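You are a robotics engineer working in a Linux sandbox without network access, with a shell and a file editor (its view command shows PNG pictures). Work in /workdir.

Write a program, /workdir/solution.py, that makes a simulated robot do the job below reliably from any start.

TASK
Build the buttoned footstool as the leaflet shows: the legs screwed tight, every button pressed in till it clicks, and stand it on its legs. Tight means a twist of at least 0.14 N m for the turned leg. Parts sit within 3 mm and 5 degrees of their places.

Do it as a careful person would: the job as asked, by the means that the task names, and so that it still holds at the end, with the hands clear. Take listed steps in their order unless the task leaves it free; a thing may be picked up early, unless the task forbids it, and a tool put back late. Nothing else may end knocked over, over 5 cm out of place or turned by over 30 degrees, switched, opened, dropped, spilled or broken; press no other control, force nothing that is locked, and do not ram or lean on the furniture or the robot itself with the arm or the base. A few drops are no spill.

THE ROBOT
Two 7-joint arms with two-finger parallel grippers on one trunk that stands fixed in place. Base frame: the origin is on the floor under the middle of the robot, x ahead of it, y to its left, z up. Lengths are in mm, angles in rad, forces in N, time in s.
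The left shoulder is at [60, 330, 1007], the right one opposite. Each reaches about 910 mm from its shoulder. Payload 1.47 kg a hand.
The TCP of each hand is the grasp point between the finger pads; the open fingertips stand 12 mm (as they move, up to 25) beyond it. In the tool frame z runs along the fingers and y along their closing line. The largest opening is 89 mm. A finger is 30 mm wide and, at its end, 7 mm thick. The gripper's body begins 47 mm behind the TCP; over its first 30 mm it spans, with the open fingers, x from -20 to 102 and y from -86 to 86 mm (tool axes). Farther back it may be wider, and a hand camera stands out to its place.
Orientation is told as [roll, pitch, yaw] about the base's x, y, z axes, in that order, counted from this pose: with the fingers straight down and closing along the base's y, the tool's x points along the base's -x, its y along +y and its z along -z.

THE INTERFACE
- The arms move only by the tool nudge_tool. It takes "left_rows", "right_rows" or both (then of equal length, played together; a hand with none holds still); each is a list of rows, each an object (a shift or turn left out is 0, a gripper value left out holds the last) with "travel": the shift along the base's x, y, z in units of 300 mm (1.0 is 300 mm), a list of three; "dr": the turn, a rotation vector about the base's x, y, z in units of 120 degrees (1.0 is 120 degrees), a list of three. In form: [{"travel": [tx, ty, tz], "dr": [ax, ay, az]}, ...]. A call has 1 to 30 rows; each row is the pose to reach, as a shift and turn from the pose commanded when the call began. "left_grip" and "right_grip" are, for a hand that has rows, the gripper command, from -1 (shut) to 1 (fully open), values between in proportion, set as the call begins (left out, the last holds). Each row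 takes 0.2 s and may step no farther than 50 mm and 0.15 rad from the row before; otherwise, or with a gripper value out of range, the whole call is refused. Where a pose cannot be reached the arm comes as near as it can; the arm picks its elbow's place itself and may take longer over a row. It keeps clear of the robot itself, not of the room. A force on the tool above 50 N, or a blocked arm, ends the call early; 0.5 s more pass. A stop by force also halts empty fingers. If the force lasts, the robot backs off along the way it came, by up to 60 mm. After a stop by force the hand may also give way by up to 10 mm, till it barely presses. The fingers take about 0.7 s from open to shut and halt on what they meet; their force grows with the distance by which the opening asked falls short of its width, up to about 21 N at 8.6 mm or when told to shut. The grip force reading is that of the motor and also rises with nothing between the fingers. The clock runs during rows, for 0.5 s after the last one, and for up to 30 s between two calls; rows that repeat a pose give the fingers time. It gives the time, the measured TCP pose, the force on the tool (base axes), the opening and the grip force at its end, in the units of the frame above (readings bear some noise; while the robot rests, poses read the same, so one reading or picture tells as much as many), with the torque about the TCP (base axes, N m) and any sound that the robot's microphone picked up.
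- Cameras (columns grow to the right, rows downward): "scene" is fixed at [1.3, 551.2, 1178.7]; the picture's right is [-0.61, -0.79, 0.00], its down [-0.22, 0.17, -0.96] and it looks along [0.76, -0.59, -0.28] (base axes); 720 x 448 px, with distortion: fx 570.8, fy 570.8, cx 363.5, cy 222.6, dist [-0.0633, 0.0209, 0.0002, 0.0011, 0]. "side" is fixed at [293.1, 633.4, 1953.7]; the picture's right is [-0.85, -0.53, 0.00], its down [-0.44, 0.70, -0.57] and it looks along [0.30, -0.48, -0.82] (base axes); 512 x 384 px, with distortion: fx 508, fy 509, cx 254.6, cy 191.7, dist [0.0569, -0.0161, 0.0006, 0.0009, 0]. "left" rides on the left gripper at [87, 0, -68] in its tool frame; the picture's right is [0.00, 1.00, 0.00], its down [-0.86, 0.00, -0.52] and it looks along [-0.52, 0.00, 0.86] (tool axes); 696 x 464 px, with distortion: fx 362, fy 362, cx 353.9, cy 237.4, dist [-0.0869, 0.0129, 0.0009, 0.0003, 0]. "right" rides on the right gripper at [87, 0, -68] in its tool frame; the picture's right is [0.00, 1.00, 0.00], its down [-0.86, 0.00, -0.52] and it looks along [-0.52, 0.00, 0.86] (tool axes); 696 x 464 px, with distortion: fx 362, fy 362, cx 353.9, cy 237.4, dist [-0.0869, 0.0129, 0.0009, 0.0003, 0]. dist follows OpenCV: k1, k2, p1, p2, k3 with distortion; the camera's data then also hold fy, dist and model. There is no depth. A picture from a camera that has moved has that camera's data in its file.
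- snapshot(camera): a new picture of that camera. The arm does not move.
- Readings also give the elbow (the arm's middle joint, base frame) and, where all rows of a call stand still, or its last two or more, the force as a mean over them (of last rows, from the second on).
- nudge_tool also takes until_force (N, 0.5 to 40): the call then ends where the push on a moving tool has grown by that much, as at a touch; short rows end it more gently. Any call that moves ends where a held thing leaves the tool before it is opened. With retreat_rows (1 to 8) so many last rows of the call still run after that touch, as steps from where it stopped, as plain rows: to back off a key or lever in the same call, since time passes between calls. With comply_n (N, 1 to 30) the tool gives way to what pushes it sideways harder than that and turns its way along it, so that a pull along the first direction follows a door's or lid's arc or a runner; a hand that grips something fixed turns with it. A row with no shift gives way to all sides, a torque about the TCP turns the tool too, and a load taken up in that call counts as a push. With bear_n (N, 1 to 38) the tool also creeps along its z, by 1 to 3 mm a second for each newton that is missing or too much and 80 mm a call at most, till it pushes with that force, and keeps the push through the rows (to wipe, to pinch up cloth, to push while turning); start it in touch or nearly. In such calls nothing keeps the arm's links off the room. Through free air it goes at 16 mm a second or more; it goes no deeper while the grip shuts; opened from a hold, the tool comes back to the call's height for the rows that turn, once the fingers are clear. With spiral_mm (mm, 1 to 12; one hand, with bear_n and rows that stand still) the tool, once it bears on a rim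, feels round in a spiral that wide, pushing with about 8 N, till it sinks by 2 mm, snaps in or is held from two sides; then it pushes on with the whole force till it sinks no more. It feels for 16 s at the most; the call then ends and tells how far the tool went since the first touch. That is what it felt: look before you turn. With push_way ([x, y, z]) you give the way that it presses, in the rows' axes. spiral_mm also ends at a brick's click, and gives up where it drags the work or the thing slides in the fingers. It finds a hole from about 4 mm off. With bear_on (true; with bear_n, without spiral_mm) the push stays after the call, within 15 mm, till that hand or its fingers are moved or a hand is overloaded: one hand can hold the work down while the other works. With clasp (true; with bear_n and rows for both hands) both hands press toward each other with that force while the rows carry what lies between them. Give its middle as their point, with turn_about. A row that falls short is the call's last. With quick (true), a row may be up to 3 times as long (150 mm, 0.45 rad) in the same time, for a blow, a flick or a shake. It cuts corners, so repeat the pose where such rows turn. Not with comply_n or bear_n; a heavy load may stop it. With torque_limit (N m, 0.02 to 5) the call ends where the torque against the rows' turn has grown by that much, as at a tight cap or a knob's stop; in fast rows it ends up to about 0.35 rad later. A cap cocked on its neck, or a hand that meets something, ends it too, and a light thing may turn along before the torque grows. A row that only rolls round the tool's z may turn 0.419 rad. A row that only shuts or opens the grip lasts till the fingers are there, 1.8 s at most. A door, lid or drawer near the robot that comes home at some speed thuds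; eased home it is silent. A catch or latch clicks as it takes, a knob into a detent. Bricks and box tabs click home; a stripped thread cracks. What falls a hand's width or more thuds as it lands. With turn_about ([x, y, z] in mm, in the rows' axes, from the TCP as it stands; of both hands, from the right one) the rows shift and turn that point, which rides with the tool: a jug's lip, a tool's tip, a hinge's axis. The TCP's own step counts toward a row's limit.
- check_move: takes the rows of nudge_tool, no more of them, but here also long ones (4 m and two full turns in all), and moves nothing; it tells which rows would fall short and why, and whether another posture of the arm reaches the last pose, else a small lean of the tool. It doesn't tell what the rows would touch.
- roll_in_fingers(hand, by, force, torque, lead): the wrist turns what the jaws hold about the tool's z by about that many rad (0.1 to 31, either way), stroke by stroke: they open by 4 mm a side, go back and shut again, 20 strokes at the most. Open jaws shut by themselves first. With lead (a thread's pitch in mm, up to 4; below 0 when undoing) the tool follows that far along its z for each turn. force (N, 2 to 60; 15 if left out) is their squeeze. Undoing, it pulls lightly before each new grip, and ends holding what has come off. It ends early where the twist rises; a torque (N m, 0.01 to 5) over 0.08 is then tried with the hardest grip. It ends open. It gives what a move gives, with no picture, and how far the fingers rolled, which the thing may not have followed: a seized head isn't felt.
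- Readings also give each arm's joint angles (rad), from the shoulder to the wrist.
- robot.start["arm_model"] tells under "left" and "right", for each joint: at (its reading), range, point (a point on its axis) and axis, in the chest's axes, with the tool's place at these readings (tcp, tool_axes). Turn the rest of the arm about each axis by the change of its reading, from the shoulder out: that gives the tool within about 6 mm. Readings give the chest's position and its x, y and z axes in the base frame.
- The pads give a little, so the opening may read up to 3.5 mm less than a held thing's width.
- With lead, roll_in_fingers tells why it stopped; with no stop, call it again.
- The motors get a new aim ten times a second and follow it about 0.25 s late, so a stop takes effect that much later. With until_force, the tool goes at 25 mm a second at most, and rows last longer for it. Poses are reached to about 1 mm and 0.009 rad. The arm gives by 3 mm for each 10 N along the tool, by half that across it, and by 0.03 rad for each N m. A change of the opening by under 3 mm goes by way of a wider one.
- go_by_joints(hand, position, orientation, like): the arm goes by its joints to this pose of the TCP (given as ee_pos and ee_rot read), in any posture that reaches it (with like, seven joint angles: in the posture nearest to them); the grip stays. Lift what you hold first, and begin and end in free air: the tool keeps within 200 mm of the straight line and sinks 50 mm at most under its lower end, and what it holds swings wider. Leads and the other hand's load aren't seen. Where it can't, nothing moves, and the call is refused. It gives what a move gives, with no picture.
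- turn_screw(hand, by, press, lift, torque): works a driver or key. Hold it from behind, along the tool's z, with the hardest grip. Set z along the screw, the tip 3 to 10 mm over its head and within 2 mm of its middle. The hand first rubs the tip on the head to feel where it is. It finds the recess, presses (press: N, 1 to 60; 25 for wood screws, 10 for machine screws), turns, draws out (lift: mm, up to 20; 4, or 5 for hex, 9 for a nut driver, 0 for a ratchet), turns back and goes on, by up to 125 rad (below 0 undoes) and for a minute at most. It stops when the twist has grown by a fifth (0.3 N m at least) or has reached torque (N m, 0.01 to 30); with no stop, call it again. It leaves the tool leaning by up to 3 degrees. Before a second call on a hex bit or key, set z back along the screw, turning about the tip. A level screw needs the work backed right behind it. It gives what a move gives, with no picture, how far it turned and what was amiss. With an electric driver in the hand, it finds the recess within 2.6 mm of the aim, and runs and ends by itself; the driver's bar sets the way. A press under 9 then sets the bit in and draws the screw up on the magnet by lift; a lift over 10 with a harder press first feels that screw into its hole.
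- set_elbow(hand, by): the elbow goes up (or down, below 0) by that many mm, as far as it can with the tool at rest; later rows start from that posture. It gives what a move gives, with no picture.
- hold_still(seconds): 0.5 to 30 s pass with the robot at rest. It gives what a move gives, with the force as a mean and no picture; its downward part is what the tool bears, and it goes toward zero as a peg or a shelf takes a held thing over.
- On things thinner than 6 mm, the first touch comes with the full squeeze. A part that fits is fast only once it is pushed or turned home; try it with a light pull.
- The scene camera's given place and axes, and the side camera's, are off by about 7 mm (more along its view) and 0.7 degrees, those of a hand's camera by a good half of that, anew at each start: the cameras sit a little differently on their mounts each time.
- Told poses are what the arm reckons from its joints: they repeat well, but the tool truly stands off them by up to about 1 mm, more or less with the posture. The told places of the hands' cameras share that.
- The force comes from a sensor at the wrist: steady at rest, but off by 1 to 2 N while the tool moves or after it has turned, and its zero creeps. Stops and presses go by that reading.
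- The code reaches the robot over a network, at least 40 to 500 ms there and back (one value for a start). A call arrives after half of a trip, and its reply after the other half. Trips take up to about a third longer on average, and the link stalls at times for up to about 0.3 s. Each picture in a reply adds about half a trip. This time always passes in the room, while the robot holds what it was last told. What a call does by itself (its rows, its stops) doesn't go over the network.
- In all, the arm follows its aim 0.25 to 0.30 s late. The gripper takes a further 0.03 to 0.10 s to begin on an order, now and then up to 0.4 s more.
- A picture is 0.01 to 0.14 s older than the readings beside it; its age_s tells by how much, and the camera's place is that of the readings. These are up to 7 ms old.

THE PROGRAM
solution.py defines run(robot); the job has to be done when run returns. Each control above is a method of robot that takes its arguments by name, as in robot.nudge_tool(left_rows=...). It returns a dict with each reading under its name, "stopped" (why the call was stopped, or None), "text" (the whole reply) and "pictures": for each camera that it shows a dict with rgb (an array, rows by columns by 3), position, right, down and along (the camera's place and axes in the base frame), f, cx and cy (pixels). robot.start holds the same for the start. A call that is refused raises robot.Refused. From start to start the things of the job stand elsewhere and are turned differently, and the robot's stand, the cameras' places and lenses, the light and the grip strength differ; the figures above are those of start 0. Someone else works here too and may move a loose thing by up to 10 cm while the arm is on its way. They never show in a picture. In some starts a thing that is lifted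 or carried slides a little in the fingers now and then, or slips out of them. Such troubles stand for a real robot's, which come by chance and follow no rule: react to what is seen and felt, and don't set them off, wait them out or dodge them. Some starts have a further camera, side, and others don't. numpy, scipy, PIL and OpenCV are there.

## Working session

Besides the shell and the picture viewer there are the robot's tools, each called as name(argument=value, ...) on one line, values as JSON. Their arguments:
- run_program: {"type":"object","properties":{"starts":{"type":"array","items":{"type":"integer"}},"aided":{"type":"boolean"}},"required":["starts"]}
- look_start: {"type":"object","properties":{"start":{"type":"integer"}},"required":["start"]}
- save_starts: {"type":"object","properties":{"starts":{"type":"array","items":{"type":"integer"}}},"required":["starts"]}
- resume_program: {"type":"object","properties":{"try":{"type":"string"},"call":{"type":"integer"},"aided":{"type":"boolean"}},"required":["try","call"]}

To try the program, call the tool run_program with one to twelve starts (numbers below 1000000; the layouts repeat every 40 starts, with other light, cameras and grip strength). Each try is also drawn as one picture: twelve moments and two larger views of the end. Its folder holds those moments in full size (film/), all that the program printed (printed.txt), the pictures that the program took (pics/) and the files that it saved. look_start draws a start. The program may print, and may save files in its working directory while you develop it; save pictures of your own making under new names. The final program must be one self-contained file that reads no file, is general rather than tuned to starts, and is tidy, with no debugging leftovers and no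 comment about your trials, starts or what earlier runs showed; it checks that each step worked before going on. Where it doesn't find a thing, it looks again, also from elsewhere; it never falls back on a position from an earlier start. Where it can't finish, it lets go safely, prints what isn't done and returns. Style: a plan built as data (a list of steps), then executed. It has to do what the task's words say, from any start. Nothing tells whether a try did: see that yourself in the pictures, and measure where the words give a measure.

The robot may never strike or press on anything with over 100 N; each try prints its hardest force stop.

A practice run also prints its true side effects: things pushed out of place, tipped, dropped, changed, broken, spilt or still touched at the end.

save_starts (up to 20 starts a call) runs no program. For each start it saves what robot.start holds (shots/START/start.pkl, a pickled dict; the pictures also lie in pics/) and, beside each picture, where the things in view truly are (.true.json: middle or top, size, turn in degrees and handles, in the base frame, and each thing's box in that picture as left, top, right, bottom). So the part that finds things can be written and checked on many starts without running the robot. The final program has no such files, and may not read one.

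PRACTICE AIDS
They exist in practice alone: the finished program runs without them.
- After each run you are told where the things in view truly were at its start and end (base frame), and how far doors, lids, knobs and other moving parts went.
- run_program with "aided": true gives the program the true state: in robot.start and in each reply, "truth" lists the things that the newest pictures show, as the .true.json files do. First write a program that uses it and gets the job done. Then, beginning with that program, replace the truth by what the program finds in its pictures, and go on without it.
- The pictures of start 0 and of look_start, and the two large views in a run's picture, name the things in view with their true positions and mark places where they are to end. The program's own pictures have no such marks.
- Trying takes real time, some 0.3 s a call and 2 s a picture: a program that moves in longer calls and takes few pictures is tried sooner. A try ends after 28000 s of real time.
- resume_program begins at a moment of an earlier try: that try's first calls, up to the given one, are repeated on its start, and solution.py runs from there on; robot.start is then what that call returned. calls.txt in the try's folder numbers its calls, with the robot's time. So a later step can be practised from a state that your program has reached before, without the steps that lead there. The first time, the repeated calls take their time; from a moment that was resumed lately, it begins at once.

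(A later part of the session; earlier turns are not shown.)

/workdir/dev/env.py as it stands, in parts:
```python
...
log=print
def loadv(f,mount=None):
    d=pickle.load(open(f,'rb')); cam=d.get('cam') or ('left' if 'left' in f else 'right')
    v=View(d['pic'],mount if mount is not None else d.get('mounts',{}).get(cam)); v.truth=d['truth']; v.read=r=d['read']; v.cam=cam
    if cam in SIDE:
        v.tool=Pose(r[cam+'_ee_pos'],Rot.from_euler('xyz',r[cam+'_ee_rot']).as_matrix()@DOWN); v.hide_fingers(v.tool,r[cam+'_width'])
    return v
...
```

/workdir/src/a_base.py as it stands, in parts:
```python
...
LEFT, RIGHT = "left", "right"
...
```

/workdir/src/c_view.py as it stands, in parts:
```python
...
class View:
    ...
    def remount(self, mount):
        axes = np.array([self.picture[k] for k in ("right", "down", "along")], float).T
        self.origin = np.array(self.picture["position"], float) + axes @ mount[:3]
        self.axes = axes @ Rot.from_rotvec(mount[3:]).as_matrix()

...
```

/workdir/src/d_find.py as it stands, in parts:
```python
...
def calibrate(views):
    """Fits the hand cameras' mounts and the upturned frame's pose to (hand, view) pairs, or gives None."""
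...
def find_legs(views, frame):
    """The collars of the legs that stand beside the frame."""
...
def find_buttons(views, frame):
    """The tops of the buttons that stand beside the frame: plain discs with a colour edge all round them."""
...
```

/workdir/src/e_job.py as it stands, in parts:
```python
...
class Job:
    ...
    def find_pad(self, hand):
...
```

run_program(starts=[1,2,3,4,5,6,7,8,9,10,11,12], aided=true)

```text
start 1: the program ran to its end; ended at 505 s after 249 calls; force stops 0; side effects: none; picture: runs/017_start1/film.png
truly, at the start (base frame, mm): footstool frame middle [742.0, 8.0, 789.0], turned -90.0 degrees; stool pad middle [751.0, 268.0, 799.0], turned 0.0 degrees; turned leg middle [663.0, -277.0, 824.0], turned -90.0 degrees; turned leg middle [662.0, -202.0, 824.0], turned -90.0 degrees; turned leg middle [748.0, -277.0, 824.0], turned -90.0 degrees; turned leg middle [747.0, -202.0, 824.0], turned -90.0 degrees; covered button middle [580.0, 175.0, 794.0], turned -90.0 degrees; covered button middle [580.0, 119.0, 794.0], turned -90.0 degrees; covered button middle [580.0, 63.0, 794.0], turned -90.0 degrees; covered button middle [580.0, 7.0, 794.0], turned -90.0 degrees; covered button middle [580.0, -49.0, 794.0], turned -90.0 degrees; covered button middle [581.0, -105.0, 794.0], turned -90.0 degrees; covered button middle [581.0, -161.0, 794.0], turned -90.0 degrees
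truly, at the end (base frame, mm): footstool frame middle [714.0, -30.0, 879.0], turned 92.0 degrees; stool pad middle [691.0, 269.0, 803.0], turned -1.0 degrees; turned leg middle [778.0, -130.0, 821.0], turned -104.0 degrees; turned leg middle [654.0, -133.0, 821.0], turned 167.0 degrees; turned leg middle [773.0, 74.0, 821.0], turned -119.0 degrees; turned leg middle [649.0, 70.0, 821.0], turned 80.0 degrees; covered button middle [580.0, 175.0, 794.0], turned -90.0 degrees; covered button middle [581.0, 119.0, 794.0], turned -90.0 degrees; covered button middle [581.0, 63.0, 794.0], turned -90.0 degrees; covered button middle [581.0, 7.0, 794.0], turned -90.0 degrees; covered button middle [581.0, -49.0, 794.0], turned -90.0 degrees; covered button middle [581.0, -105.0, 794.0], turned -90.0 degrees; covered button middle [581.0, -161.0, 794.0], turned -90.0 degrees; leaflet middle [1051.0, 142.0, 893.0], turned -93.0 degrees; grey job board middle [722.0, 8.0, 779.0], turned -90.0 degrees
pick the pad up Trouble('stopped in row 12 (left hand): the held thing left the tool; the commanded pose is now the measured one')

start 2: the program ran to its end; ended at 655 s after 307 calls; force stops 0; side effects: none; picture: runs/017_start2/film.png
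truly, at the start (base frame, mm): footstool frame middle [723.0, -15.0, 789.0], turned -89.0 degrees; stool pad middle [729.0, 245.0, 799.0], turned 1.0 degrees; turned leg middle [648.0, -302.0, 824.0], turned -89.0 degrees; turned leg middle [647.0, -227.0, 824.0], turned -89.0 degrees; turned leg middle [733.0, -300.0, 824.0], turned -89.0 degrees; turned leg middle [732.0, -225.0, 824.0], turned -89.0 degrees; covered button middle [559.0, 149.0, 794.0], turned -89.0 degrees; covered button middle [560.0, 93.0, 794.0], turned -89.0 degrees; covered button middle [561.0, 37.0, 794.0], turned -89.0 degrees; covered button middle [561.0, -19.0, 794.0], turned -89.0 degrees; covered button middle [562.0, -75.0, 794.0], turned -89.0 degrees; covered button middle [563.0, -131.0, 794.0], turned -89.0 degrees; covered button middle [564.0, -187.0, 794.0], turned -89.0 degrees
truly, at the end (base frame, mm): footstool frame middle [700.0, -54.0, 879.0], turned 91.0 degrees; stool pad middle [698.0, -54.0, 910.0], turned -89.0 degrees; turned leg middle [764.0, -155.0, 821.0], turned -109.0 degrees; turned leg middle [640.0, -157.0, 821.0], turned -180.0 degrees; turned leg middle [760.0, 49.0, 821.0], turned -126.0 degrees; turned leg middle [636.0, 47.0, 821.0], turned 81.0 degrees; covered button middle [559.0, 149.0, 794.0], turned -89.0 degrees; covered button middle [560.0, 93.0, 794.0], turned -89.0 degrees; covered button middle [561.0, 37.0, 794.0], turned -89.0 degrees; covered button middle [562.0, -19.0, 794.0], turned -89.0 degrees; covered button middle [563.0, -75.0, 794.0], turned -89.0 degrees; covered button middle [564.0, -131.0, 794.0], turned -89.0 degrees; covered button middle [565.0, -187.0, 794.0], turned -89.0 degrees; grey job board middle [703.0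, -16.0, 779.0], turned -89.0 degrees; leaflet middle [1020.0, -47.0, 893.0], turned -96.0 degrees
see that the pad lies flat Trouble('the pad does not lie flat')

start 3: the program ran to its end; ended at 814 s after 389 calls; force stops 0; side effects: none; picture: runs/017_start3/film.png
truly, at the start (base frame, mm): footstool frame middle [737.0, -19.0, 789.0], turned -90.0 degrees; stool pad middle [746.0, 242.0, 799.0], turned 0.0 degrees; turned leg middle [659.0, -304.0, 824.0], turned -90.0 degrees; turned leg middle [659.0, -229.0, 824.0], turned -90.0 degrees; turned leg middle [744.0, -303.0, 824.0], turned -90.0 degrees; turned leg middle [744.0, -228.0, 824.0], turned -90.0 degrees; covered button middle [575.0, 148.0, 794.0], turned -90.0 degrees; covered button middle [575.0, 92.0, 794.0], turned -90.0 degrees; covered button middle [575.0, 36.0, 794.0], turned -90.0 degrees; covered button middle [576.0, -20.0, 794.0], turned -90.0 degrees; covered button middle [576.0, -76.0, 794.0], turned -90.0 degrees; covered button middle [576.0, -132.0, 794.0], turned -90.0 degrees; covered button middle [577.0, -188.0, 794.0], turned -90.0 degrees; grey job board middle [717.0, -19.0, 779.0], turned -90.0 degrees
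truly, at the end (base frame, mm): footstool frame middle [710.0, -52.0, 879.0], turned 90.0 degrees; stool pad middle [711.0, -53.0, 903.0], turned -90.0 degrees; turned leg middle [772.0, -154.0, 821.0], turned -109.0 degrees; turned leg middle [648.0, -153.0, 821.0], turned 165.0 degrees; turned leg middle [773.0, 50.0, 821.0], turned -124.0 degrees; turned leg middle [649.0, 51.0, 821.0], turned 79.0 degrees; covered button middle [711.0, 24.0, 906.0], turned -74.0 degrees; covered button middle [710.0, -52.0, 906.0], turned -79.0 degrees; covered button middle [710.0, -128.0, 906.0], turned -87.0 degrees; covered button middle [754.0, -14.0, 906.0], turned -69.0 degrees; covered button middle [753.0, -90.0, 906.0], turned -91.0 degrees; covered button middle [668.0, -13.0, 906.0], turned -76.0 degrees; covered button middle [577.0, -188.0, 794.0], turned -90.0 degrees; grey job board middle [717.0, -19.0, 779.0], turned -90.0 degrees
set button 4 Trouble('stopped (right hand): the arm was blocked; the commanded pose is now the measured one')

start 4: the program ran to its end; ended at 902 s after 401 calls; force stops 0; side effects: none; picture: runs/017_start4/film.png
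truly, at the start (base frame, mm): footstool frame middle [735.0, 29.0, 789.0], turned -90.0 degrees; stool pad middle [746.0, 289.0, 799.0], turned 0.0 degrees; turned leg middle [654.0, -256.0, 824.0], turned -90.0 degrees; turned leg middle [654.0, -181.0, 824.0], turned -90.0 degrees; turned leg middle [739.0, -256.0, 824.0], turned -90.0 degrees; turned leg middle [739.0, -181.0, 824.0], turned -90.0 degrees; covered button middle [574.0, 197.0, 794.0], turned -90.0 degrees; covered button middle [574.0, 141.0, 794.0], turned -90.0 degrees; covered button middle [574.0, 85.0, 794.0], turned -90.0 degrees; covered button middle [573.0, 29.0, 794.0], turned -90.0 degrees; covered button middle [573.0, -27.0, 794.0], turned -90.0 degrees; covered button middle [573.0, -83.0, 794.0], turned -90.0 degrees; covered button middle [573.0, -139.0, 794.0], turned -90.0 degrees; grey job board middle [715.0, 29.0, 779.0], turned -90.0 degrees
truly, at the end (base frame, mm): footstool frame middle [707.0, -8.0, 879.0], turned 90.0 degrees; stool pad middle [708.0, -8.0, 903.0], turned -90.0 degrees; turned leg middle [769.0, -110.0, 821.0], turned -87.0 degrees; turned leg middle [645.0, -110.0, 821.0], turned 164.0 degrees; turned leg middle [769.0, 94.0, 821.0], turned -120.0 degrees; turned leg middle [645.0, 94.0, 821.0], turned 80.0 degrees; covered button middle [707.0, 68.0, 906.0], turned -74.0 degrees; covered button middle [707.0, -8.0, 906.0], turned -82.0 degrees; covered button middle [707.0, -84.0, 906.0], turned -86.0 degrees; covered button middle [750.0, 30.0, 906.0], turned -81.0 degrees; covered button middle [750.0, -46.0, 906.0], turned -91.0 degrees; covered button middle [664.0, 30.0, 906.0], turned -78.0 degrees; covered button middle [664.0, -46.0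, 906.0], turned -84.0 degrees; grey job board middle [715.0, 29.0, 779.0], turned -90.0 degrees

start 5: the program ran to its end; ended at 33 s after 23 calls; force stops 0; side effects: none; picture: runs/017_start5/film.png
truly, at the start (base frame, mm): footstool frame middle [738.0, -13.0, 789.0], turned -87.0 degrees; stool pad middle [736.0, 247.0, 799.0], turned 3.0 degrees; turned leg middle [670.0, -301.0, 824.0], turned -87.0 degrees; turned leg middle [667.0, -226.0, 824.0], turned -87.0 degrees; turned leg middle [755.0, -297.0, 824.0], turned -87.0 degrees; turned leg middle [752.0, -222.0, 824.0], turned -87.0 degrees; covered button middle [569.0, 147.0, 794.0], turned -87.0 degrees; covered button middle [571.0, 91.0, 794.0], turned -87.0 degrees; covered button middle [574.0, 35.0, 794.0], turned -87.0 degrees; covered button middle [576.0, -21.0, 794.0], turned -87.0 degrees; covered button middle [579.0, -77.0, 794.0], turned -87.0 degrees; covered button middle [581.0, -133.0, 794.0], turned -87.0 degrees; covered button middle [584.0, -189.0, 794.0], turned -87.0 degrees; grey job board middle [718.0, -14.0, 779.0], turned -87.0 degrees
truly, at the end (base frame, mm): footstool frame middle [738.0, -13.0, 789.0], turned -87.0 degrees; stool pad middle [736.0, 247.0, 799.0], turned 3.0 degrees; turned leg middle [670.0, -301.0, 824.0], turned -87.0 degrees; turned leg middle [667.0, -226.0, 824.0], turned -87.0 degrees; turned leg middle [755.0, -297.0, 824.0], turned -87.0 degrees; turned leg middle [752.0, -222.0, 824.0], turned -87.0 degrees; covered button middle [569.0, 147.0, 794.0], turned -87.0 degrees; covered button middle [571.0, 91.0, 794.0], turned -87.0 degrees; covered button middle [574.0, 35.0, 794.0], turned -87.0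 degrees; covered button middle [576.0, -21.0, 794.0], turned -87.0 degrees; covered button middle [579.0, -77.0, 794.0], turned -87.0 degrees; covered button middle [581.0, -133.0, 794.0], turned -87.0 degrees; covered button middle [584.0, -189.0, 794.0], turned -87.0 degrees; grey job board middle [718.0, -14.0, 779.0], turned -87.0 degrees
find the parts Trouble('not all parts were found')

start 6: the program ran to its end; ended at 742 s after 408 calls; force stops 0; side effects: none; picture: runs/017_start6/film.png
truly, at the start (base frame, mm): footstool frame middle [726.0, -16.0, 789.0], turned -92.0 degrees; stool pad middle [743.0, 243.0, 799.0], turned -2.0 degrees; turned leg middle [638.0, -299.0, 824.0], turned -92.0 degrees; turned leg middle [640.0, -224.0, 824.0], turned -92.0 degrees; turned leg middle [723.0, -301.0, 824.0], turned -92.0 degrees; turned leg middle [725.0, -227.0, 824.0], turned -92.0 degrees; covered button middle [569.0, 155.0, 794.0], turned -92.0 degrees; covered button middle [567.0, 99.0, 794.0], turned -92.0 degrees; covered button middle [566.0, 43.0, 794.0], turned -92.0 degrees; covered button middle [564.0, -13.0, 794.0], turned -92.0 degrees; covered button middle [563.0, -69.0, 794.0], turned -92.0 degrees; covered button middle [561.0, -125.0, 794.0], turned -92.0 degrees; covered button middle [560.0, -181.0, 794.0], turned -92.0 degrees; grey job board middle [706.0, -16.0, 779.0], turned -92.0 degrees
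truly, at the end (base frame, mm): footstool frame middle [699.0, -49.0, 879.0], turned 87.0 degrees; stool pad middle [700.0, -50.0, 903.0], turned -93.0 degrees; turned leg middle [756.0, -154.0, 821.0], turned -111.0 degrees; turned leg middle [632.0, -148.0, 821.0], turned 160.0 degrees; turned leg middle [766.0, 49.0, 821.0], turned -127.0 degrees; turned leg middle [643.0, 56.0, 821.0], turned 72.0 degrees; covered button middle [703.0, 27.0, 906.0], turned -79.0 degrees; covered button middle [699.0, -49.0, 906.0], turned -88.0 degrees; covered button middle [695.0, -125.0, 906.0], turned -87.0 degrees; covered button middle [744.0, -14.0, 906.0], turned -79.0 degrees; covered button middle [740.0, -90.0, 906.0], turned -83.0 degrees; covered button middle [658.0, -9.0, 906.0], turned -79.0 degrees; covered button middle [654.0, -85.0, 906.0], turned -81.0 degrees; grey job board middle [706.0, -16.0, 779.0], turned -92.0 degrees

start 7: the program ran to its end; ended at 716 s after 401 calls; force stops 0; side effects: none; picture: runs/017_start7/film.png
truly, at the start (base frame, mm): footstool frame middle [736.0, 17.0, 789.0], turned -91.0 degrees; stool pad middle [753.0, 276.0, 799.0], turned -1.0 degrees; turned leg middle [649.0, -266.0, 824.0], turned -91.0 degrees; turned leg middle [651.0, -191.0, 824.0], turned -91.0 degrees; turned leg middle [734.0, -268.0, 824.0], turned -91.0 degrees; turned leg middle [736.0, -193.0, 824.0], turned -91.0 degrees; covered button middle [579.0, 188.0, 794.0], turned -91.0 degrees; covered button middle [577.0, 132.0, 794.0], turned -91.0 degrees; covered button middle [576.0, 76.0, 794.0], turned -91.0 degrees; covered button middle [574.0, 20.0, 794.0], turned -91.0 degrees; covered button middle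 [573.0, -36.0, 794.0], turned -91.0 degrees; covered button middle [572.0, -92.0, 794.0], turned -91.0 degrees; covered button middle [570.0, -148.0, 794.0], turned -91.0 degrees; grey job board middle [716.0, 17.0, 779.0], turned -91.0 degrees
truly, at the end (base frame, mm): footstool frame middle [708.0, -20.0, 879.0], turned 88.0 degrees; stool pad middle [709.0, -20.0, 903.0], turned -92.0 degrees; turned leg middle [767.0, -123.0, 821.0], turned -108.0 degrees; turned leg middle [643.0, -120.0, 821.0], turned 164.0 degrees; turned leg middle [773.0, 81.0, 821.0], turned -123.0 degrees; turned leg middle [649.0, 84.0, 821.0], turned 75.0 degrees; covered button middle [710.0, 56.0, 906.0], turned -71.0 degrees; covered button middle [708.0, -20.0, 906.0], turned -78.0 degrees; covered button middle [706.0, -96.0, 906.0], turned -84.0 degrees; covered button middle [752.0, 17.0, 906.0], turned -83.0 degrees; covered button middle [750.0, -59.0, 906.0], turned -85.0 degrees; covered button middle [666.0, 20.0, 906.0], turned -78.0 degrees; covered button middle [664.0, -56.0, 906.0], turned -84.0 degrees; grey job board middle [716.0, 17.0, 779.0], turned -91.0 degrees

start 8: the program ran to its end; ended at 756 s after 419 calls; force stops 0; side effects: none; picture: runs/017_start8/film.png
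truly, at the start (base frame, mm): footstool frame middle [728.0, 22.0, 789.0], turned -90.0 degrees; stool pad middle [739.0, 282.0, 799.0], turned 0.0 degrees; turned leg middle [647.0, -262.0, 824.0], turned -90.0 degrees; turned leg middle [647.0, -187.0, 824.0], turned -90.0 degrees; turned leg middle [732.0, -263.0, 824.0], turned -90.0 degrees; turned leg middle [732.0, -188.0, 824.0], turned -90.0 degrees; covered button middle [567.0, 190.0, 794.0], turned -90.0 degrees; covered button middle [567.0, 134.0, 794.0], turned -90.0 degrees; covered button middle [567.0, 78.0, 794.0], turned -90.0 degrees; covered button middle [567.0, 22.0, 794.0], turned -90.0 degrees; covered button middle [566.0, -34.0, 794.0], turned -90.0 degrees; covered button middle [566.0, -90.0, 794.0], turned -90.0 degrees; covered button middle [566.0, -146.0, 794.0], turned -90.0 degrees; grey job board middle [708.0, 22.0, 779.0], turned -90.0 degrees
truly, at the end (base frame, mm): footstool frame middle [699.0, -15.0, 879.0], turned 90.0 degrees; stool pad middle [700.0, -15.0, 903.0], turned -90.0 degrees; turned leg middle [761.0, -117.0, 821.0], turned -105.0 degrees; turned leg middle [637.0, -117.0, 821.0], turned 168.0 degrees; turned leg middle [761.0, 87.0, 821.0], turned -122.0 degrees; turned leg middle [637.0, 87.0, 821.0], turned 78.0 degrees; covered button middle [699.0, 61.0, 906.0], turned -76.0 degrees; covered button middle [699.0, -15.0, 906.0], turned -81.0 degrees; covered button middle [699.0, -91.0, 906.0], turned -83.0 degrees; covered button middle [742.0, 23.0, 906.0], turned -79.0 degrees; covered button middle [742.0, -53.0, 906.0], turned -86.0 degrees; covered button middle [656.0, 23.0, 906.0], turned -79.0 degrees; covered button middle [656.0,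 -53.0, 906.0], turned -88.0 degrees; grey job board middle [708.0, 22.0, 779.0], turned -90.0 degrees

start 9: the program ran to its end; ended at 40 s after 23 calls; force stops 0; side effects: none; picture: runs/017_start9/film.png
truly, at the start (base frame, mm): footstool frame middle [730.0, 24.0, 789.0], turned -88.0 degrees; stool pad middle [731.0, 284.0, 799.0], turned 2.0 degrees; turned leg middle [660.0, -264.0, 824.0], turned -88.0 degrees; turned leg middle [658.0, -189.0, 824.0], turned -88.0 degrees; turned leg middle [745.0, -261.0, 824.0], turned -88.0 degrees; turned leg middle [743.0, -186.0, 824.0], turned -88.0 degrees; covered button middle [563.0, 185.0, 794.0], turned -88.0 degrees; covered button middle [565.0, 129.0, 794.0], turned -88.0 degrees; covered button middle [567.0, 73.0, 794.0], turned -88.0 degrees; covered button middle [569.0, 17.0, 794.0], turned -88.0 degrees; covered button middle [571.0, -39.0, 794.0], turned -88.0 degrees; covered button middle [573.0, -95.0, 794.0], turned -88.0 degrees; covered button middle [575.0, -151.0, 794.0], turned -88.0 degrees
truly, at the end (base frame, mm): footstool frame middle [730.0, 24.0, 789.0], turned -88.0 degrees; stool pad middle [731.0, 284.0, 799.0], turned 2.0 degrees; turned leg middle [660.0, -264.0, 824.0], turned -88.0 degrees; turned leg middle [658.0, -189.0, 824.0], turned -88.0 degrees; turned leg middle [745.0, -261.0, 824.0], turned -88.0 degrees; turned leg middle [743.0, -186.0, 824.0], turned -88.0 degrees; covered button middle [563.0, 185.0, 794.0], turned -88.0 degrees; covered button middle [565.0, 129.0, 794.0], turned -88.0 degrees; covered button middle [567.0, 73.0, 794.0], turned -88.0 degrees; covered button middle [569.0, 17.0, 794.0], turned -88.0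 degrees; covered button middle [571.0, -39.0, 794.0], turned -88.0 degrees; covered button middle [573.0, -95.0, 794.0], turned -88.0 degrees; covered button middle [575.0, -151.0, 794.0], turned -88.0 degrees; grey job board middle [710.0, 23.0, 779.0], turned -88.0 degrees
find the parts Trouble('not all parts were found')

start 10: the program ran to its end; ended at 788 s after 401 calls; force stops 0; side effects: none; picture: runs/017_start10/film.png
truly, at the start (base frame, mm): footstool frame middle [743.0, -7.0, 789.0], turned -93.0 degrees; stool pad middle [767.0, 252.0, 799.0], turned -3.0 degrees; turned leg middle [648.0, -287.0, 824.0], turned -93.0 degrees; turned leg middle [652.0, -212.0, 824.0], turned -93.0 degrees; turned leg middle [733.0, -292.0, 824.0], turned -93.0 degrees; turned leg middle [737.0, -217.0, 824.0], turned -93.0 degrees; covered button middle [591.0, 169.0, 794.0], turned -93.0 degrees; covered button middle [588.0, 113.0, 794.0], turned -93.0 degrees; covered button middle [585.0, 57.0, 794.0], turned -93.0 degrees; covered button middle [582.0, 1.0, 794.0], turned -93.0 degrees; covered button middle [579.0, -55.0, 794.0], turned -93.0 degrees; covered button middle [575.0, -111.0, 794.0], turned -93.0 degrees; covered button middle [572.0, -167.0, 794.0], turned -93.0 degrees
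truly, at the end (base frame, mm): footstool frame middle [713.0, -42.0, 879.0], turned 87.0 degrees; stool pad middle [713.0, -43.0, 903.0], turned -93.0 degrees; turned leg middle [769.0, -148.0, 821.0], turned -110.0 degrees; turned leg middle [645.0, -141.0, 821.0], turned 159.0 degrees; turned leg middle [780.0, 56.0, 821.0], turned -125.0 degrees; turned leg middle [656.0, 63.0, 821.0], turned 88.0 degrees; covered button middle [717.0, 34.0, 906.0], turned -78.0 degrees; covered button middle [713.0, -42.0, 906.0], turned -85.0 degrees; covered button middle [709.0, -118.0, 906.0], turned -91.0 degrees; covered button middle [758.0, -7.0, 906.0], turned -79.0 degrees; covered button middle [754.0, -83.0, 906.0], turned -91.0 degrees; covered button middle [672.0, -2.0, 906.0], turned -87.0 degrees; covered button middle [668.0, -78.0, 906.0], turned -85.0 degrees; grey job board middle [723.0, -6.0, 779.0], turned -93.0 degrees

start 11: the program ran to its end; ended at 791 s after 404 calls; force stops 0; side effects: none; picture: runs/017_start11/film.png
truly, at the start (base frame, mm): footstool frame middle [731.0, 10.0, 789.0], turned -92.0 degrees; stool pad middle [751.0, 270.0, 799.0], turned -2.0 degrees; turned leg middle [640.0, -272.0, 824.0], turned -92.0 degrees; turned leg middle [643.0, -197.0, 824.0], turned -92.0 degrees; turned leg middle [725.0, -275.0, 824.0], turned -92.0 degrees; turned leg middle [728.0, -200.0, 824.0], turned -92.0 degrees; covered button middle [576.0, 183.0, 794.0], turned -92.0 degrees; covered button middle [574.0, 127.0, 794.0], turned -92.0 degrees; covered button middle [572.0, 72.0, 794.0], turned -92.0 degrees; covered button middle [570.0, 16.0, 794.0], turned -92.0 degrees; covered button middle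 [568.0, -40.0, 794.0], turned -92.0 degrees; covered button middle [565.0, -96.0, 794.0], turned -92.0 degrees; covered button middle [563.0, -152.0, 794.0], turned -92.0 degrees; grey job board middle [711.0, 11.0, 779.0], turned -92.0 degrees
truly, at the end (base frame, mm): footstool frame middle [700.0, -23.0, 879.0], turned 86.0 degrees; stool pad middle [702.0, -22.0, 903.0], turned -94.0 degrees; turned leg middle [756.0, -129.0, 821.0], turned -110.0 degrees; turned leg middle [632.0, -121.0, 821.0], turned 164.0 degrees; turned leg middle [769.0, 75.0, 821.0], turned -125.0 degrees; turned leg middle [645.0, 83.0, 821.0], turned 71.0 degrees; covered button middle [705.0, 53.0, 906.0], turned -72.0 degrees; covered button middle [700.0, -23.0, 906.0], turned -71.0 degrees; covered button middle [696.0, -99.0, 906.0], turned -88.0 degrees; covered button middle [746.0, 12.0, 906.0], turned -78.0 degrees; covered button middle [741.0, -64.0, 906.0], turned -85.0 degrees; covered button middle [660.0, 18.0, 906.0], turned -74.0 degrees; covered button middle [657.0, -57.0, 906.0], turned -81.0 degrees; grey job board middle [711.0, 11.0, 779.0], turned -92.0 degrees

start 12: the program ran to its end; ended at 857 s after 401 calls; force stops 0; side effects: none; picture: runs/017_start12/film.png
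truly, at the start (base frame, mm): footstool frame middle [730.0, 35.0, 789.0], turned -91.0 degrees; stool pad middle [746.0, 295.0, 799.0], turned -1.0 degrees; turned leg middle [643.0, -247.0, 824.0], turned -91.0 degrees; turned leg middle [645.0, -172.0, 824.0], turned -91.0 degrees; turned leg middle [728.0, -250.0, 824.0], turned -91.0 degrees; turned leg middle [730.0, -175.0, 824.0], turned -91.0 degrees; covered button middle [572.0, 207.0, 794.0], turned -91.0 degrees; covered button middle [571.0, 151.0, 794.0], turned -91.0 degrees; covered button middle [570.0, 95.0, 794.0], turned -91.0 degrees; covered button middle [568.0, 39.0, 794.0], turned -91.0 degrees; covered button middle [567.0, -17.0, 794.0], turned -91.0 degrees; covered button middle [565.0, -73.0, 794.0], turned -91.0 degrees; covered button middle [564.0, -129.0, 794.0], turned -91.0 degrees; grey job board middle [710.0, 36.0, 779.0], turned -91.0 degrees
truly, at the end (base frame, mm): footstool frame middle [701.0, 0.0, 879.0], turned 88.0 degrees; stool pad middle [702.0, -1.0, 903.0], turned -92.0 degrees; turned leg middle [760.0, -104.0, 821.0], turned -107.0 degrees; turned leg middle [636.0, -100.0, 821.0], turned 167.0 degrees; turned leg middle [767.0, 100.0, 821.0], turned -122.0 degrees; turned leg middle [643.0, 104.0, 821.0], turned 75.0 degrees; covered button middle [704.0, 76.0, 906.0], turned -72.0 degrees; covered button middle [701.0, 0.0, 906.0], turned -82.0 degrees; covered button middle [699.0, -76.0, 906.0], turned -86.0 degrees; covered button middle [746.0, 37.0, 906.0], turned -74.0 degrees; covered button middle [743.0, -39.0, 906.0], turned -87.0 degrees; covered button middle [660.0, 40.0, 906.0], turned -75.0 degrees; covered button middle [657.0, -36.0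, 906.0], turned -79.0 degrees; grey job board middle [710.0, 36.0, 779.0], turned -91.0 degrees
```

```bash
cd /workdir
cp solution.py dev/sol_017.py; cp -r src dev/src_017
echo S1; tail -22 runs/017_start1/log.txt | grep -v "TRUE [ct]" | cut -c1-200; echo S3; tail -8 runs/017_start3/log.txt | cut -c1-200; echo S2; sed -n '/STEP 15/,$p' runs/017_start2/log.txt | grep -v "TRUE [ct]" | cut -c1-110 | head -50
```

```text
S1
238 snap left
      TRUE footstool frame (714.0, -30.0, 879.0) 92.0 0 [859.0, 899.0]
   # pad [751.34 267.56 816.8 ] 0.23
239 go_by L t 483.3 [649.7, 266.9, 899.8] F [-0.2, 0.0, 0.2] T [-0.05, 0.06, -0.05] w 53.5 g 0.1 q [0.4, 0.2, -0.4, 2.3, -0.2, -0.0, 1.9] ey 296
240 nudge L t 485.1 [649.2, 267.1, 816.3] F [-0.1, 0.3, 0.3] T [-0.08, 0.08, -0.07] w 79.5 g 0.0 q [0.4, 0.5, -0.3, 2.3, -0.2, -0.2, 1.9] ey 276
241 nudge L t 487.5 [649.1, 267.1, 809.6] F [-0.2, 0.0, 0.1] T [0.01, -0.02, -0.01] w 79.5 g 0.1 q [0.4, 0.5, -0.3, 2.3, -0.1, -0.3, 1.9] ey 274
      ! stopped in row 9 (left hand): touch
   # board touch [-0.32 -0.04 -0.24]
242 nudge L t 489.5 [661.7, 267.6, 810.0] F [-0.4, 0.0, -0.5] T [0.0, -0.06, -0.02] w 79.5 g 0.2 q [0.4, 0.5, -0.3, 2.2, -0.2, -0.2, 1.9] ey 276
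243 nudge L t 495.2 [758.2, 267.8, 987.4] F [-0.6, -0.3, -0.2] T [0.03, -0.02, 0.01] w 79.5 g 0.2 q [0.2, 0.4, -0.1, 1.8, -0.0, 0.3, 1.7] ey 302
244 nudge L t 497.2 [767.8, 268.0, 974.3] F [-0.9, 0.1, -0.2] T [0.0, -0.03, -0.01] w 79.5 g 0.3 q [0.2, 0.4, -0.1, 1.7, -0.0, 0.3, 1.7] ey 300
245 nudge L t 498.0 [760.8, 267.3, 973.0] F [-0.2, -0.1, -0.7] T [0.01, -0.04, 0.01] w 67.7 g 0.1 q [0.2, 0.4, -0.1, 1.8, -0.0, 0.3, 1.7] ey 300
246 nudge L t 499.3 [754.9, 268.0, 971.2] F [-0.3, 0.0, -0.5] T [0.01, -0.02, 0.0] w 56.1 g 0.1 q [0.2, 0.4, -0.2, 1.8, -0.0, 0.3, 1.7] ey 301
247 nudge L t 500.6 [749.1, 267.9, 969.1] F [-0.7, -0.2, -0.1] T [0.01, -0.04, 0.0] w 43.9 g 0.6 q [0.2, 0.4, -0.2, 1.8, -0.1, 0.3, 1.7] ey 301
248 nudge L t 502.6 [744.8, 267.6, 967.8] F [-1.3, 0.4, 2.7] T [0.13, -0.29, 0.0] w 36.0 g 27.8 q [0.2, 0.4, -0.2, 1.8, -0.1, 0.2, 1.7] ey 300
249 nudge L t 505.4 [745.2, 267.2, 1060.9] F [-0.1, 0.1, 0.6] T [-0.01, 0.02, -0.02] w 0.0 g 22.2 q [0.2, 0.3, -0.2, 1.7, -0.0, 0.5, 1.7] ey 306
      ! stopped in row 12 (left hand): the held thing left the tool; the commanded pose is now the measured one
   # TROUBLE Trouble('stopped in row 12 (left hand): the held thing left the tool; the commanded pose is now the measured one') ['go', 'pick_pad', 'shift', 'move', 'move_both', 'follow']
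S3
387 nudge R t 810.4 [673.2, -13.6, 958.8] F [-0.1, -0.2, 0.9] T [0.01, 0.0, 0.01] w 0.0 g 14.9 q [0.4, 0.6, 0.1, 1.4, -0.2, 0.9, -2.7] ey -239
      ! heard: snap | stopped in row 14 (right hand): touch
   # pressed [-0.29 -0.15  1.12] 6
388 nudge R t 811.6 [673.1, -13.1, 1007.8] F [0.0, 0.1, -0.5] T [-0.01, -0.02, 0.0] w 38.0 g 0.0 q [0.4, 0.6, 0.1, 1.3, -0.2, 1.1, -2.7] ey -241
   # === STEP 30 set button 4 call 388 t 811.6 cpu 10
389 go_by R t 814.0 [614.5, -144.8, 963.8] F [-0.3, -0.1, -0.3] T [0.0, -0.04, 0.0] w 38.0 g 0.1 q [-0.6, 0.5, 1.1, 1.8, -0.5, 1.0, -2.5] ey -381
      ! the right upper arm leant on something, up to 61 N | stops so far: 1 | stopped (right hand): the arm was blocked; the commanded pose is now the measured one
   # TROUBLE Trouble('stopped (right hand): the arm was blocked; the commanded pose is now the measured one') ['go', 'set_button', 'pick_button', 'travel']
S2
   # === STEP 15 carry the pad over the stool call 249 t 552.8 cpu 8
250 go_by R t 554.7 [657.7, -113.1, 1100.6] F [-0.2, 0.4, 0.0] T [-0.06, -0.05, -0.02] w 53.6 g 0.0 q [0.2, 0.
251 snap right
      TRUE stool pad (797.0, 247.0, 1024.0) 1.0 52 [917.0, 1130.0]
   # stool [697.03 -53.59 862.92] 90.92
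252 nudge L t 561.5 [694.9, 64.4, 1009.2] F [-0.1, -0.4, -2.0] T [0.13, -0.01, 0.03] w 36.0 g 27.8 q [-0.1, 0.
253 snap right
      TRUE stool pad (698.0, -56.0, 979.0) -89.0 14 [932.0, 1025.0]
   # pad in hand [ 4.05 -0.31  2.41] [-0.18 -0.15  0.32]
   # === STEP 16 lay the pad in call 253 t 561.5 cpu 8
254 nudge L t 563.2 [696.0, 66.2, 983.0] F [0.0, -0.3, -2.3] T [0.09, -0.01, 0.01] w 36.0 g 27.9 q [-0.1, 0.7,
255 nudge L t 565.4 [696.2, 66.8, 972.7] F [0.4, -0.4, 0.3] T [-0.19, 0.14, 0.03] w 36.0 g 27.4 q [-0.1, 0.8, 
      ! stopped in row 8 (left hand): touch
256 snap right
      TRUE stool pad (698.0, -53.0, 943.0) -89.0 13 [897.0, 989.0]
   # toe [-7.8  -1.28 12.  ] [13.35  0.68 -0.23]
257 nudge L t 566.6 [697.6, 66.3, 982.3] F [0.2, -0.2, -1.6] T [0.2, 0.01, -0.01] w 36.0 g 27.3 q [-0.1, 0.7, 
258 nudge L t 568.4 [698.1, 66.9, 976.1] F [0.0, 0.4, -0.3] T [-0.02, -0.09, -0.02] w 36.0 g 28.1 q [-0.1, 0.8
      ! stopped in row 5 (left hand): touch
259 snap right
      TRUE stool pad (700.0, -53.0, 945.0) -89.0 14 [897.0, 993.0]
   # toe [-8.75  1.8  11.99] [14.23 -0.55 -0.17]
260 nudge L t 569.6 [693.3, 65.6, 982.6] F [0.1, 0.2, -1.5] T [0.2, 0.0, -0.01] w 36.0 g 27.3 q [-0.1, 0.7, 0.
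261 nudge L t 571.5 [693.5, 65.3, 975.6] F [0.7, 0.3, -0.1] T [-0.16, 0.1, 0.01] w 36.0 g 27.8 q [-0.1, 0.7, 0
      ! stopped in row 7 (left hand): touch
262 snap right
      TRUE stool pad (696.0, -54.0, 945.0) -89.0 14 [897.0, 993.0]
   # toe [-7.23 -2.85 12.  ] [14.14  0.71  0.05]
263 nudge L t 572.9 [700.8, 66.9, 982.6] F [-0.4, 0.1, -1.8] T [0.16, -0.01, 0.03] w 36.0 g 28.3 q [-0.1, 0.8,
264 nudge L t 574.9 [701.1, 67.4, 975.2] F [-0.1, 0.1, 0.4] T [-0.31, -0.13, -0.06] w 36.0 g 27.2 q [-0.1, 0.8
      ! stopped in row 7 (left hand): touch
265 snap right
      TRUE stool pad (704.0, -53.0, 945.0) -89.0 14 [897.0, 992.0]
   # toe [-8.97  6.48 11.8 ] [14.15 -0.67  0.25]
266 nudge L t 576.1 [691.8, 66.4, 982.9] F [-0.1, 0.3, -1.4] T [0.21, 0.0, 0.02] w 36.0 g 27.9 q [-0.1, 0.7, 0
267 nudge L t 578.0 [691.8, 65.8, 976.5] F [0.0, -0.7, 0.1] T [-0.14, 0.1, 0.07] w 36.0 g 27.7 q [-0.1, 0.7, 0
      ! stopped in row 6 (left hand): touch
268 snap right
      TRUE stool pad (693.0, -54.0, 945.0) -89.0 14 [896.0, 994.0]
   # toe [-8.24 -6.09 11.67] [14.4   1.01 -0.19]
269 nudge L t 581.6 [695.6, 70.4, 938.4] F [-0.2, 2.1, 4.5] T [-1.01, 0.43, -0.13] w 36.0 g 28.2 q [-0.1, 0.9,
270 nudge L t 583.3 [695.5, 67.7, 938.5] F [-0.3, 0.5, -0.5] T [-0.03, 0.18, 0.04] w 36.4 g 27.7 q [-0.1, 0.9,
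      ! stopped in row 6 (left hand): touch
   # overlap 19.84 [-119.88   -0.73   -2.63]
271 nudge L t 584.8 [693.8, 65.4, 945.3] F [0.0, -0.3, -1.2] T [-0.04, 0.01, 0.02] w 45.6 g 0.7 q [-0.1, 0.8, 
272 nudge L t 585.6 [694.5, 63.5, 949.2] F [-0.1, 0.3, -1.1] T [-0.04, 0.01, 0.01] w 56.0 g 0.0 q [-0.1, 0.8, 
273 nudge L t 587.1 [694.8, 60.4, 954.3] F [0.0, 0.3, -1.2] T [-0.03, 0.0, 0.03] w 66.0 g 0.6 q [-0.1, 0.8, 0.
274 nudge L t 588.5 [695.0, 57.8, 959.2] F [-0.1, 0.1, -1.2] T [-0.02, 0.0, 0.04] w 76.0 g 0.1 q [-0.1, 0.8, 0
275 nudge L t 594.2 [694.4, 50.9, 959.3] F [0.1, -0.1, 0.4] T [0.04, 0.02, -0.01] w 76.0 g 0.1 q [0.2, 0.7, -0
276 nudge L t 595.8 [694.7, 76.3, 1020.7] F [-0.3, 0.0, 0.1] T [0.02, -0.04, 0.03] w 76.0 g 0.0 q [0.2, 0.6, -
```

```bash
cd /workdir && cat > dev/stats.py <<'EOF'
import sys,glob,re,numpy as np
np.set_printoptions(precision=1,suppress=True,linewidth=220)
run=sys.argv[1]
for key in sys.argv[2:]:
    print('==',key)
    for d in sorted(glob.glob(f'runs/{run}_start*'),key=lambda s:int(s.split('start')[1])):
        rows=[[float(x) for x in re.findall(r'-?\d+\.?\d*',l[len(key)+5:])] for l in open(d+'/log.txt') if l.startswith('   # '+key+' ')]
        if rows:
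            r=np.array(rows); print(d.split('start')[1].rjust(3),len(r),*(['min',r.min(0),'max',r.max(0)] if len(r)>1 else [r[0]]))
EOF
python3 dev/stats.py 017 'in hand' tip pressed
cat > dev/t8.py <<'EOF'
exec(open('dev/env.py').read())
for k in range(1,13):
    vs=[loadv(f) for f in sorted(glob.glob(f'runs/017_start{k}/v*.pkl'))[:10]]
    fr,m=calibrate([(v.cam,v) for v in vs])
    for v in vs: v.remount(m[v.cam])
    t=[x for x in vs[0].truth if 'frame' in x['name']][0]
    print(k,fr.at-t['centre']-[0,0,20],m[LEFT][:3],m[RIGHT][:3],len(find_legs(vs,fr)),len(find_buttons(vs,fr)),find_pad(vs) is not None)
EOF
python3 dev/t8.py
```

```text
== in hand
  1 4 min [-0.  -0.4 -0.8 -0.  -0.   1.   0.9] max [4.3 0.3 1.9 0.  0.  1.  1. ]
  2 4 min [ 0.5 -0.5 -0.4 -0.  -0.   1.   0.9] max [ 3.6  0.2 -0.  -0.   0.   1.   1. ]
  3 4 min [ 0.4 -0.4 -0.1 -0.   0.   1.   0.9] max [0.6 0.  0.2 0.  0.  1.  1. ]
  4 4 min [ 0.1  0.1 -0.7 -0.  -0.   1.   0.9] max [ 0.8  1.2  0.1 -0.  -0.   1.   0.9]
  6 4 min [-0.7  0.2 -0.6  0.  -0.   1.   0.8] max [1.4 0.7 2.1 0.  0.  1.  1. ]
  7 4 min [-0.1 -0.1 -0.8 -0.  -0.   1.   0.9] max [ 0.2  0.4  0.2 -0.  -0.   1.   1. ]
  8 4 min [ 0.  -0.4 -0.7  0.   0.   1.   0.9] max [ 0.5  0.1 -0.4  0.   0.   1.   0.9]
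 10 4 min [-0.3  0.  -0.6 -0.  -0.   1.   0.9] max [ 0.2  0.7  0.  -0.  -0.   1.   1. ]
 11 4 min [ 0.1 -0.4 -0.6  0.   0.   1.   0.9] max [ 0.5  0.1 -0.1  0.   0.   1.   1. ]
 12 4 min [ 0.6 -0.4 -0.9 -0.  -0.   1.   0.9] max [ 0.8  0.2 -0.7  0.  -0.   1.   1. ]
== tip
  3 7 min [-5.2  0.5  0. ] max [3.3 7.3 0. ]
  4 7 min [-3.6  0.6  0. ] max [-2.2  1.7  0. ]
  6 8 min [-2.9  0.3  0. ] max [1.4 3.8 0. ]
  7 7 min [-3.4  0.8  0. ] max [-2.2  1.9  0. ]
  8 7 min [-3.   0.9  0. ] max [-1.1  2.3  0. ]
 10 7 min [-3.6  1.   0. ] max [-1.8  2.   0. ]
 11 7 min [-3.   1.1  0. ] max [-1.4  1.7  0. ]
 12 7 min [-3.5  0.1  0. ] max [-2.4  1.5  0. ]
== pressed
  3 6 min [-0.6 -0.7  0.8  1. ] max [0.3 1.3 1.1 6. ]
  4 7 min [-0.4 -0.   1.2  1. ] max [0.4 1.1 1.3 7. ]
  6 7 min [-0.4 -0.8  0.9  1. ] max [0.3 1.9 1.1 7. ]
  7 7 min [-0.7 -0.1  0.9  1. ] max [0.5 0.9 1.1 7. ]
  8 7 min [-1.1 -0.2  0.8  1. ] max [0.3 0.3 1.2 7. ]
 10 7 min [-0.3 -0.6  0.5  1. ] max [0.1 1.1 1.  7. ]
 11 7 min [-0.7 -0.4  2.1  1. ] max [0.1 0.3 2.8 6. ]
 12 7 min [-1.1  0.1  0.1  1. ] max [0.2 1.4 0.5 7. ]
1 [-0.14 -0.5  -0.2 ] [1.11 0.87 7.59] [ 0.6   1.71 -0.47] 4 7 True
2 [-1.43 -0.07  3.92] [ 0.43 -3.75 -2.56] [ 1.    2.94 -9.41] 4 7 True
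3 [-0.47  0.65 -0.32] [-1.05  1.19 -1.91] [-1.95  4.55 -1.66] 4 7 True
4 [ 0.31 -0.89 -0.21] [-2.65 -1.54  1.45] [ 3.86 -4.17 -1.3 ] 4 7 True
5 [ 0.9   0.89 -3.07] [-2.8  -6.03  0.95] [2.38 1.57 6.89] 3 7 True
6 [0.75 0.69 0.04] [-1.83 -0.89 -7.41] [ 2.12 -0.81 -4.43] 4 7 True
7 [ 0.69 -0.68  0.12] [-4.58  0.79 -2.18] [-0.3   0.48 -2.55] 4 7 True
8 [-0.27 -0.08 -0.  ] [ 1.6  -3.07 -0.25] [-3.89 -7.28  3.12] 4 7 True
9 [-0.18 -0.2   0.19] [ 2.89 -0.48 -0.61] [-2.81  0.36  6.26] 3 7 True
10 [-0.81 -0.32  0.16] [-1.89  0.65 -2.84] [-2.53 -1.72 -3.25] 4 7 True
11 [ 0.72  1.16 -0.76] [-1.   -1.44 -1.66] [1.91 5.02 2.52] 4 7 True
12 [0.65 0.99 0.56] [-0.93 -0.5  -3.44] [ 7.04 -1.79 -3.35] 4 7 True
```

```bash
cd /workdir && ls runs/017_start1/film | tail -3; python3 -c "
import cv2
a=cv2.imread('runs/017_start1/film.png'); cv2.imwrite('my/m1.png',a[600:])"
```

```text
09_334s.png
10_416s.png
11_505s.png
```

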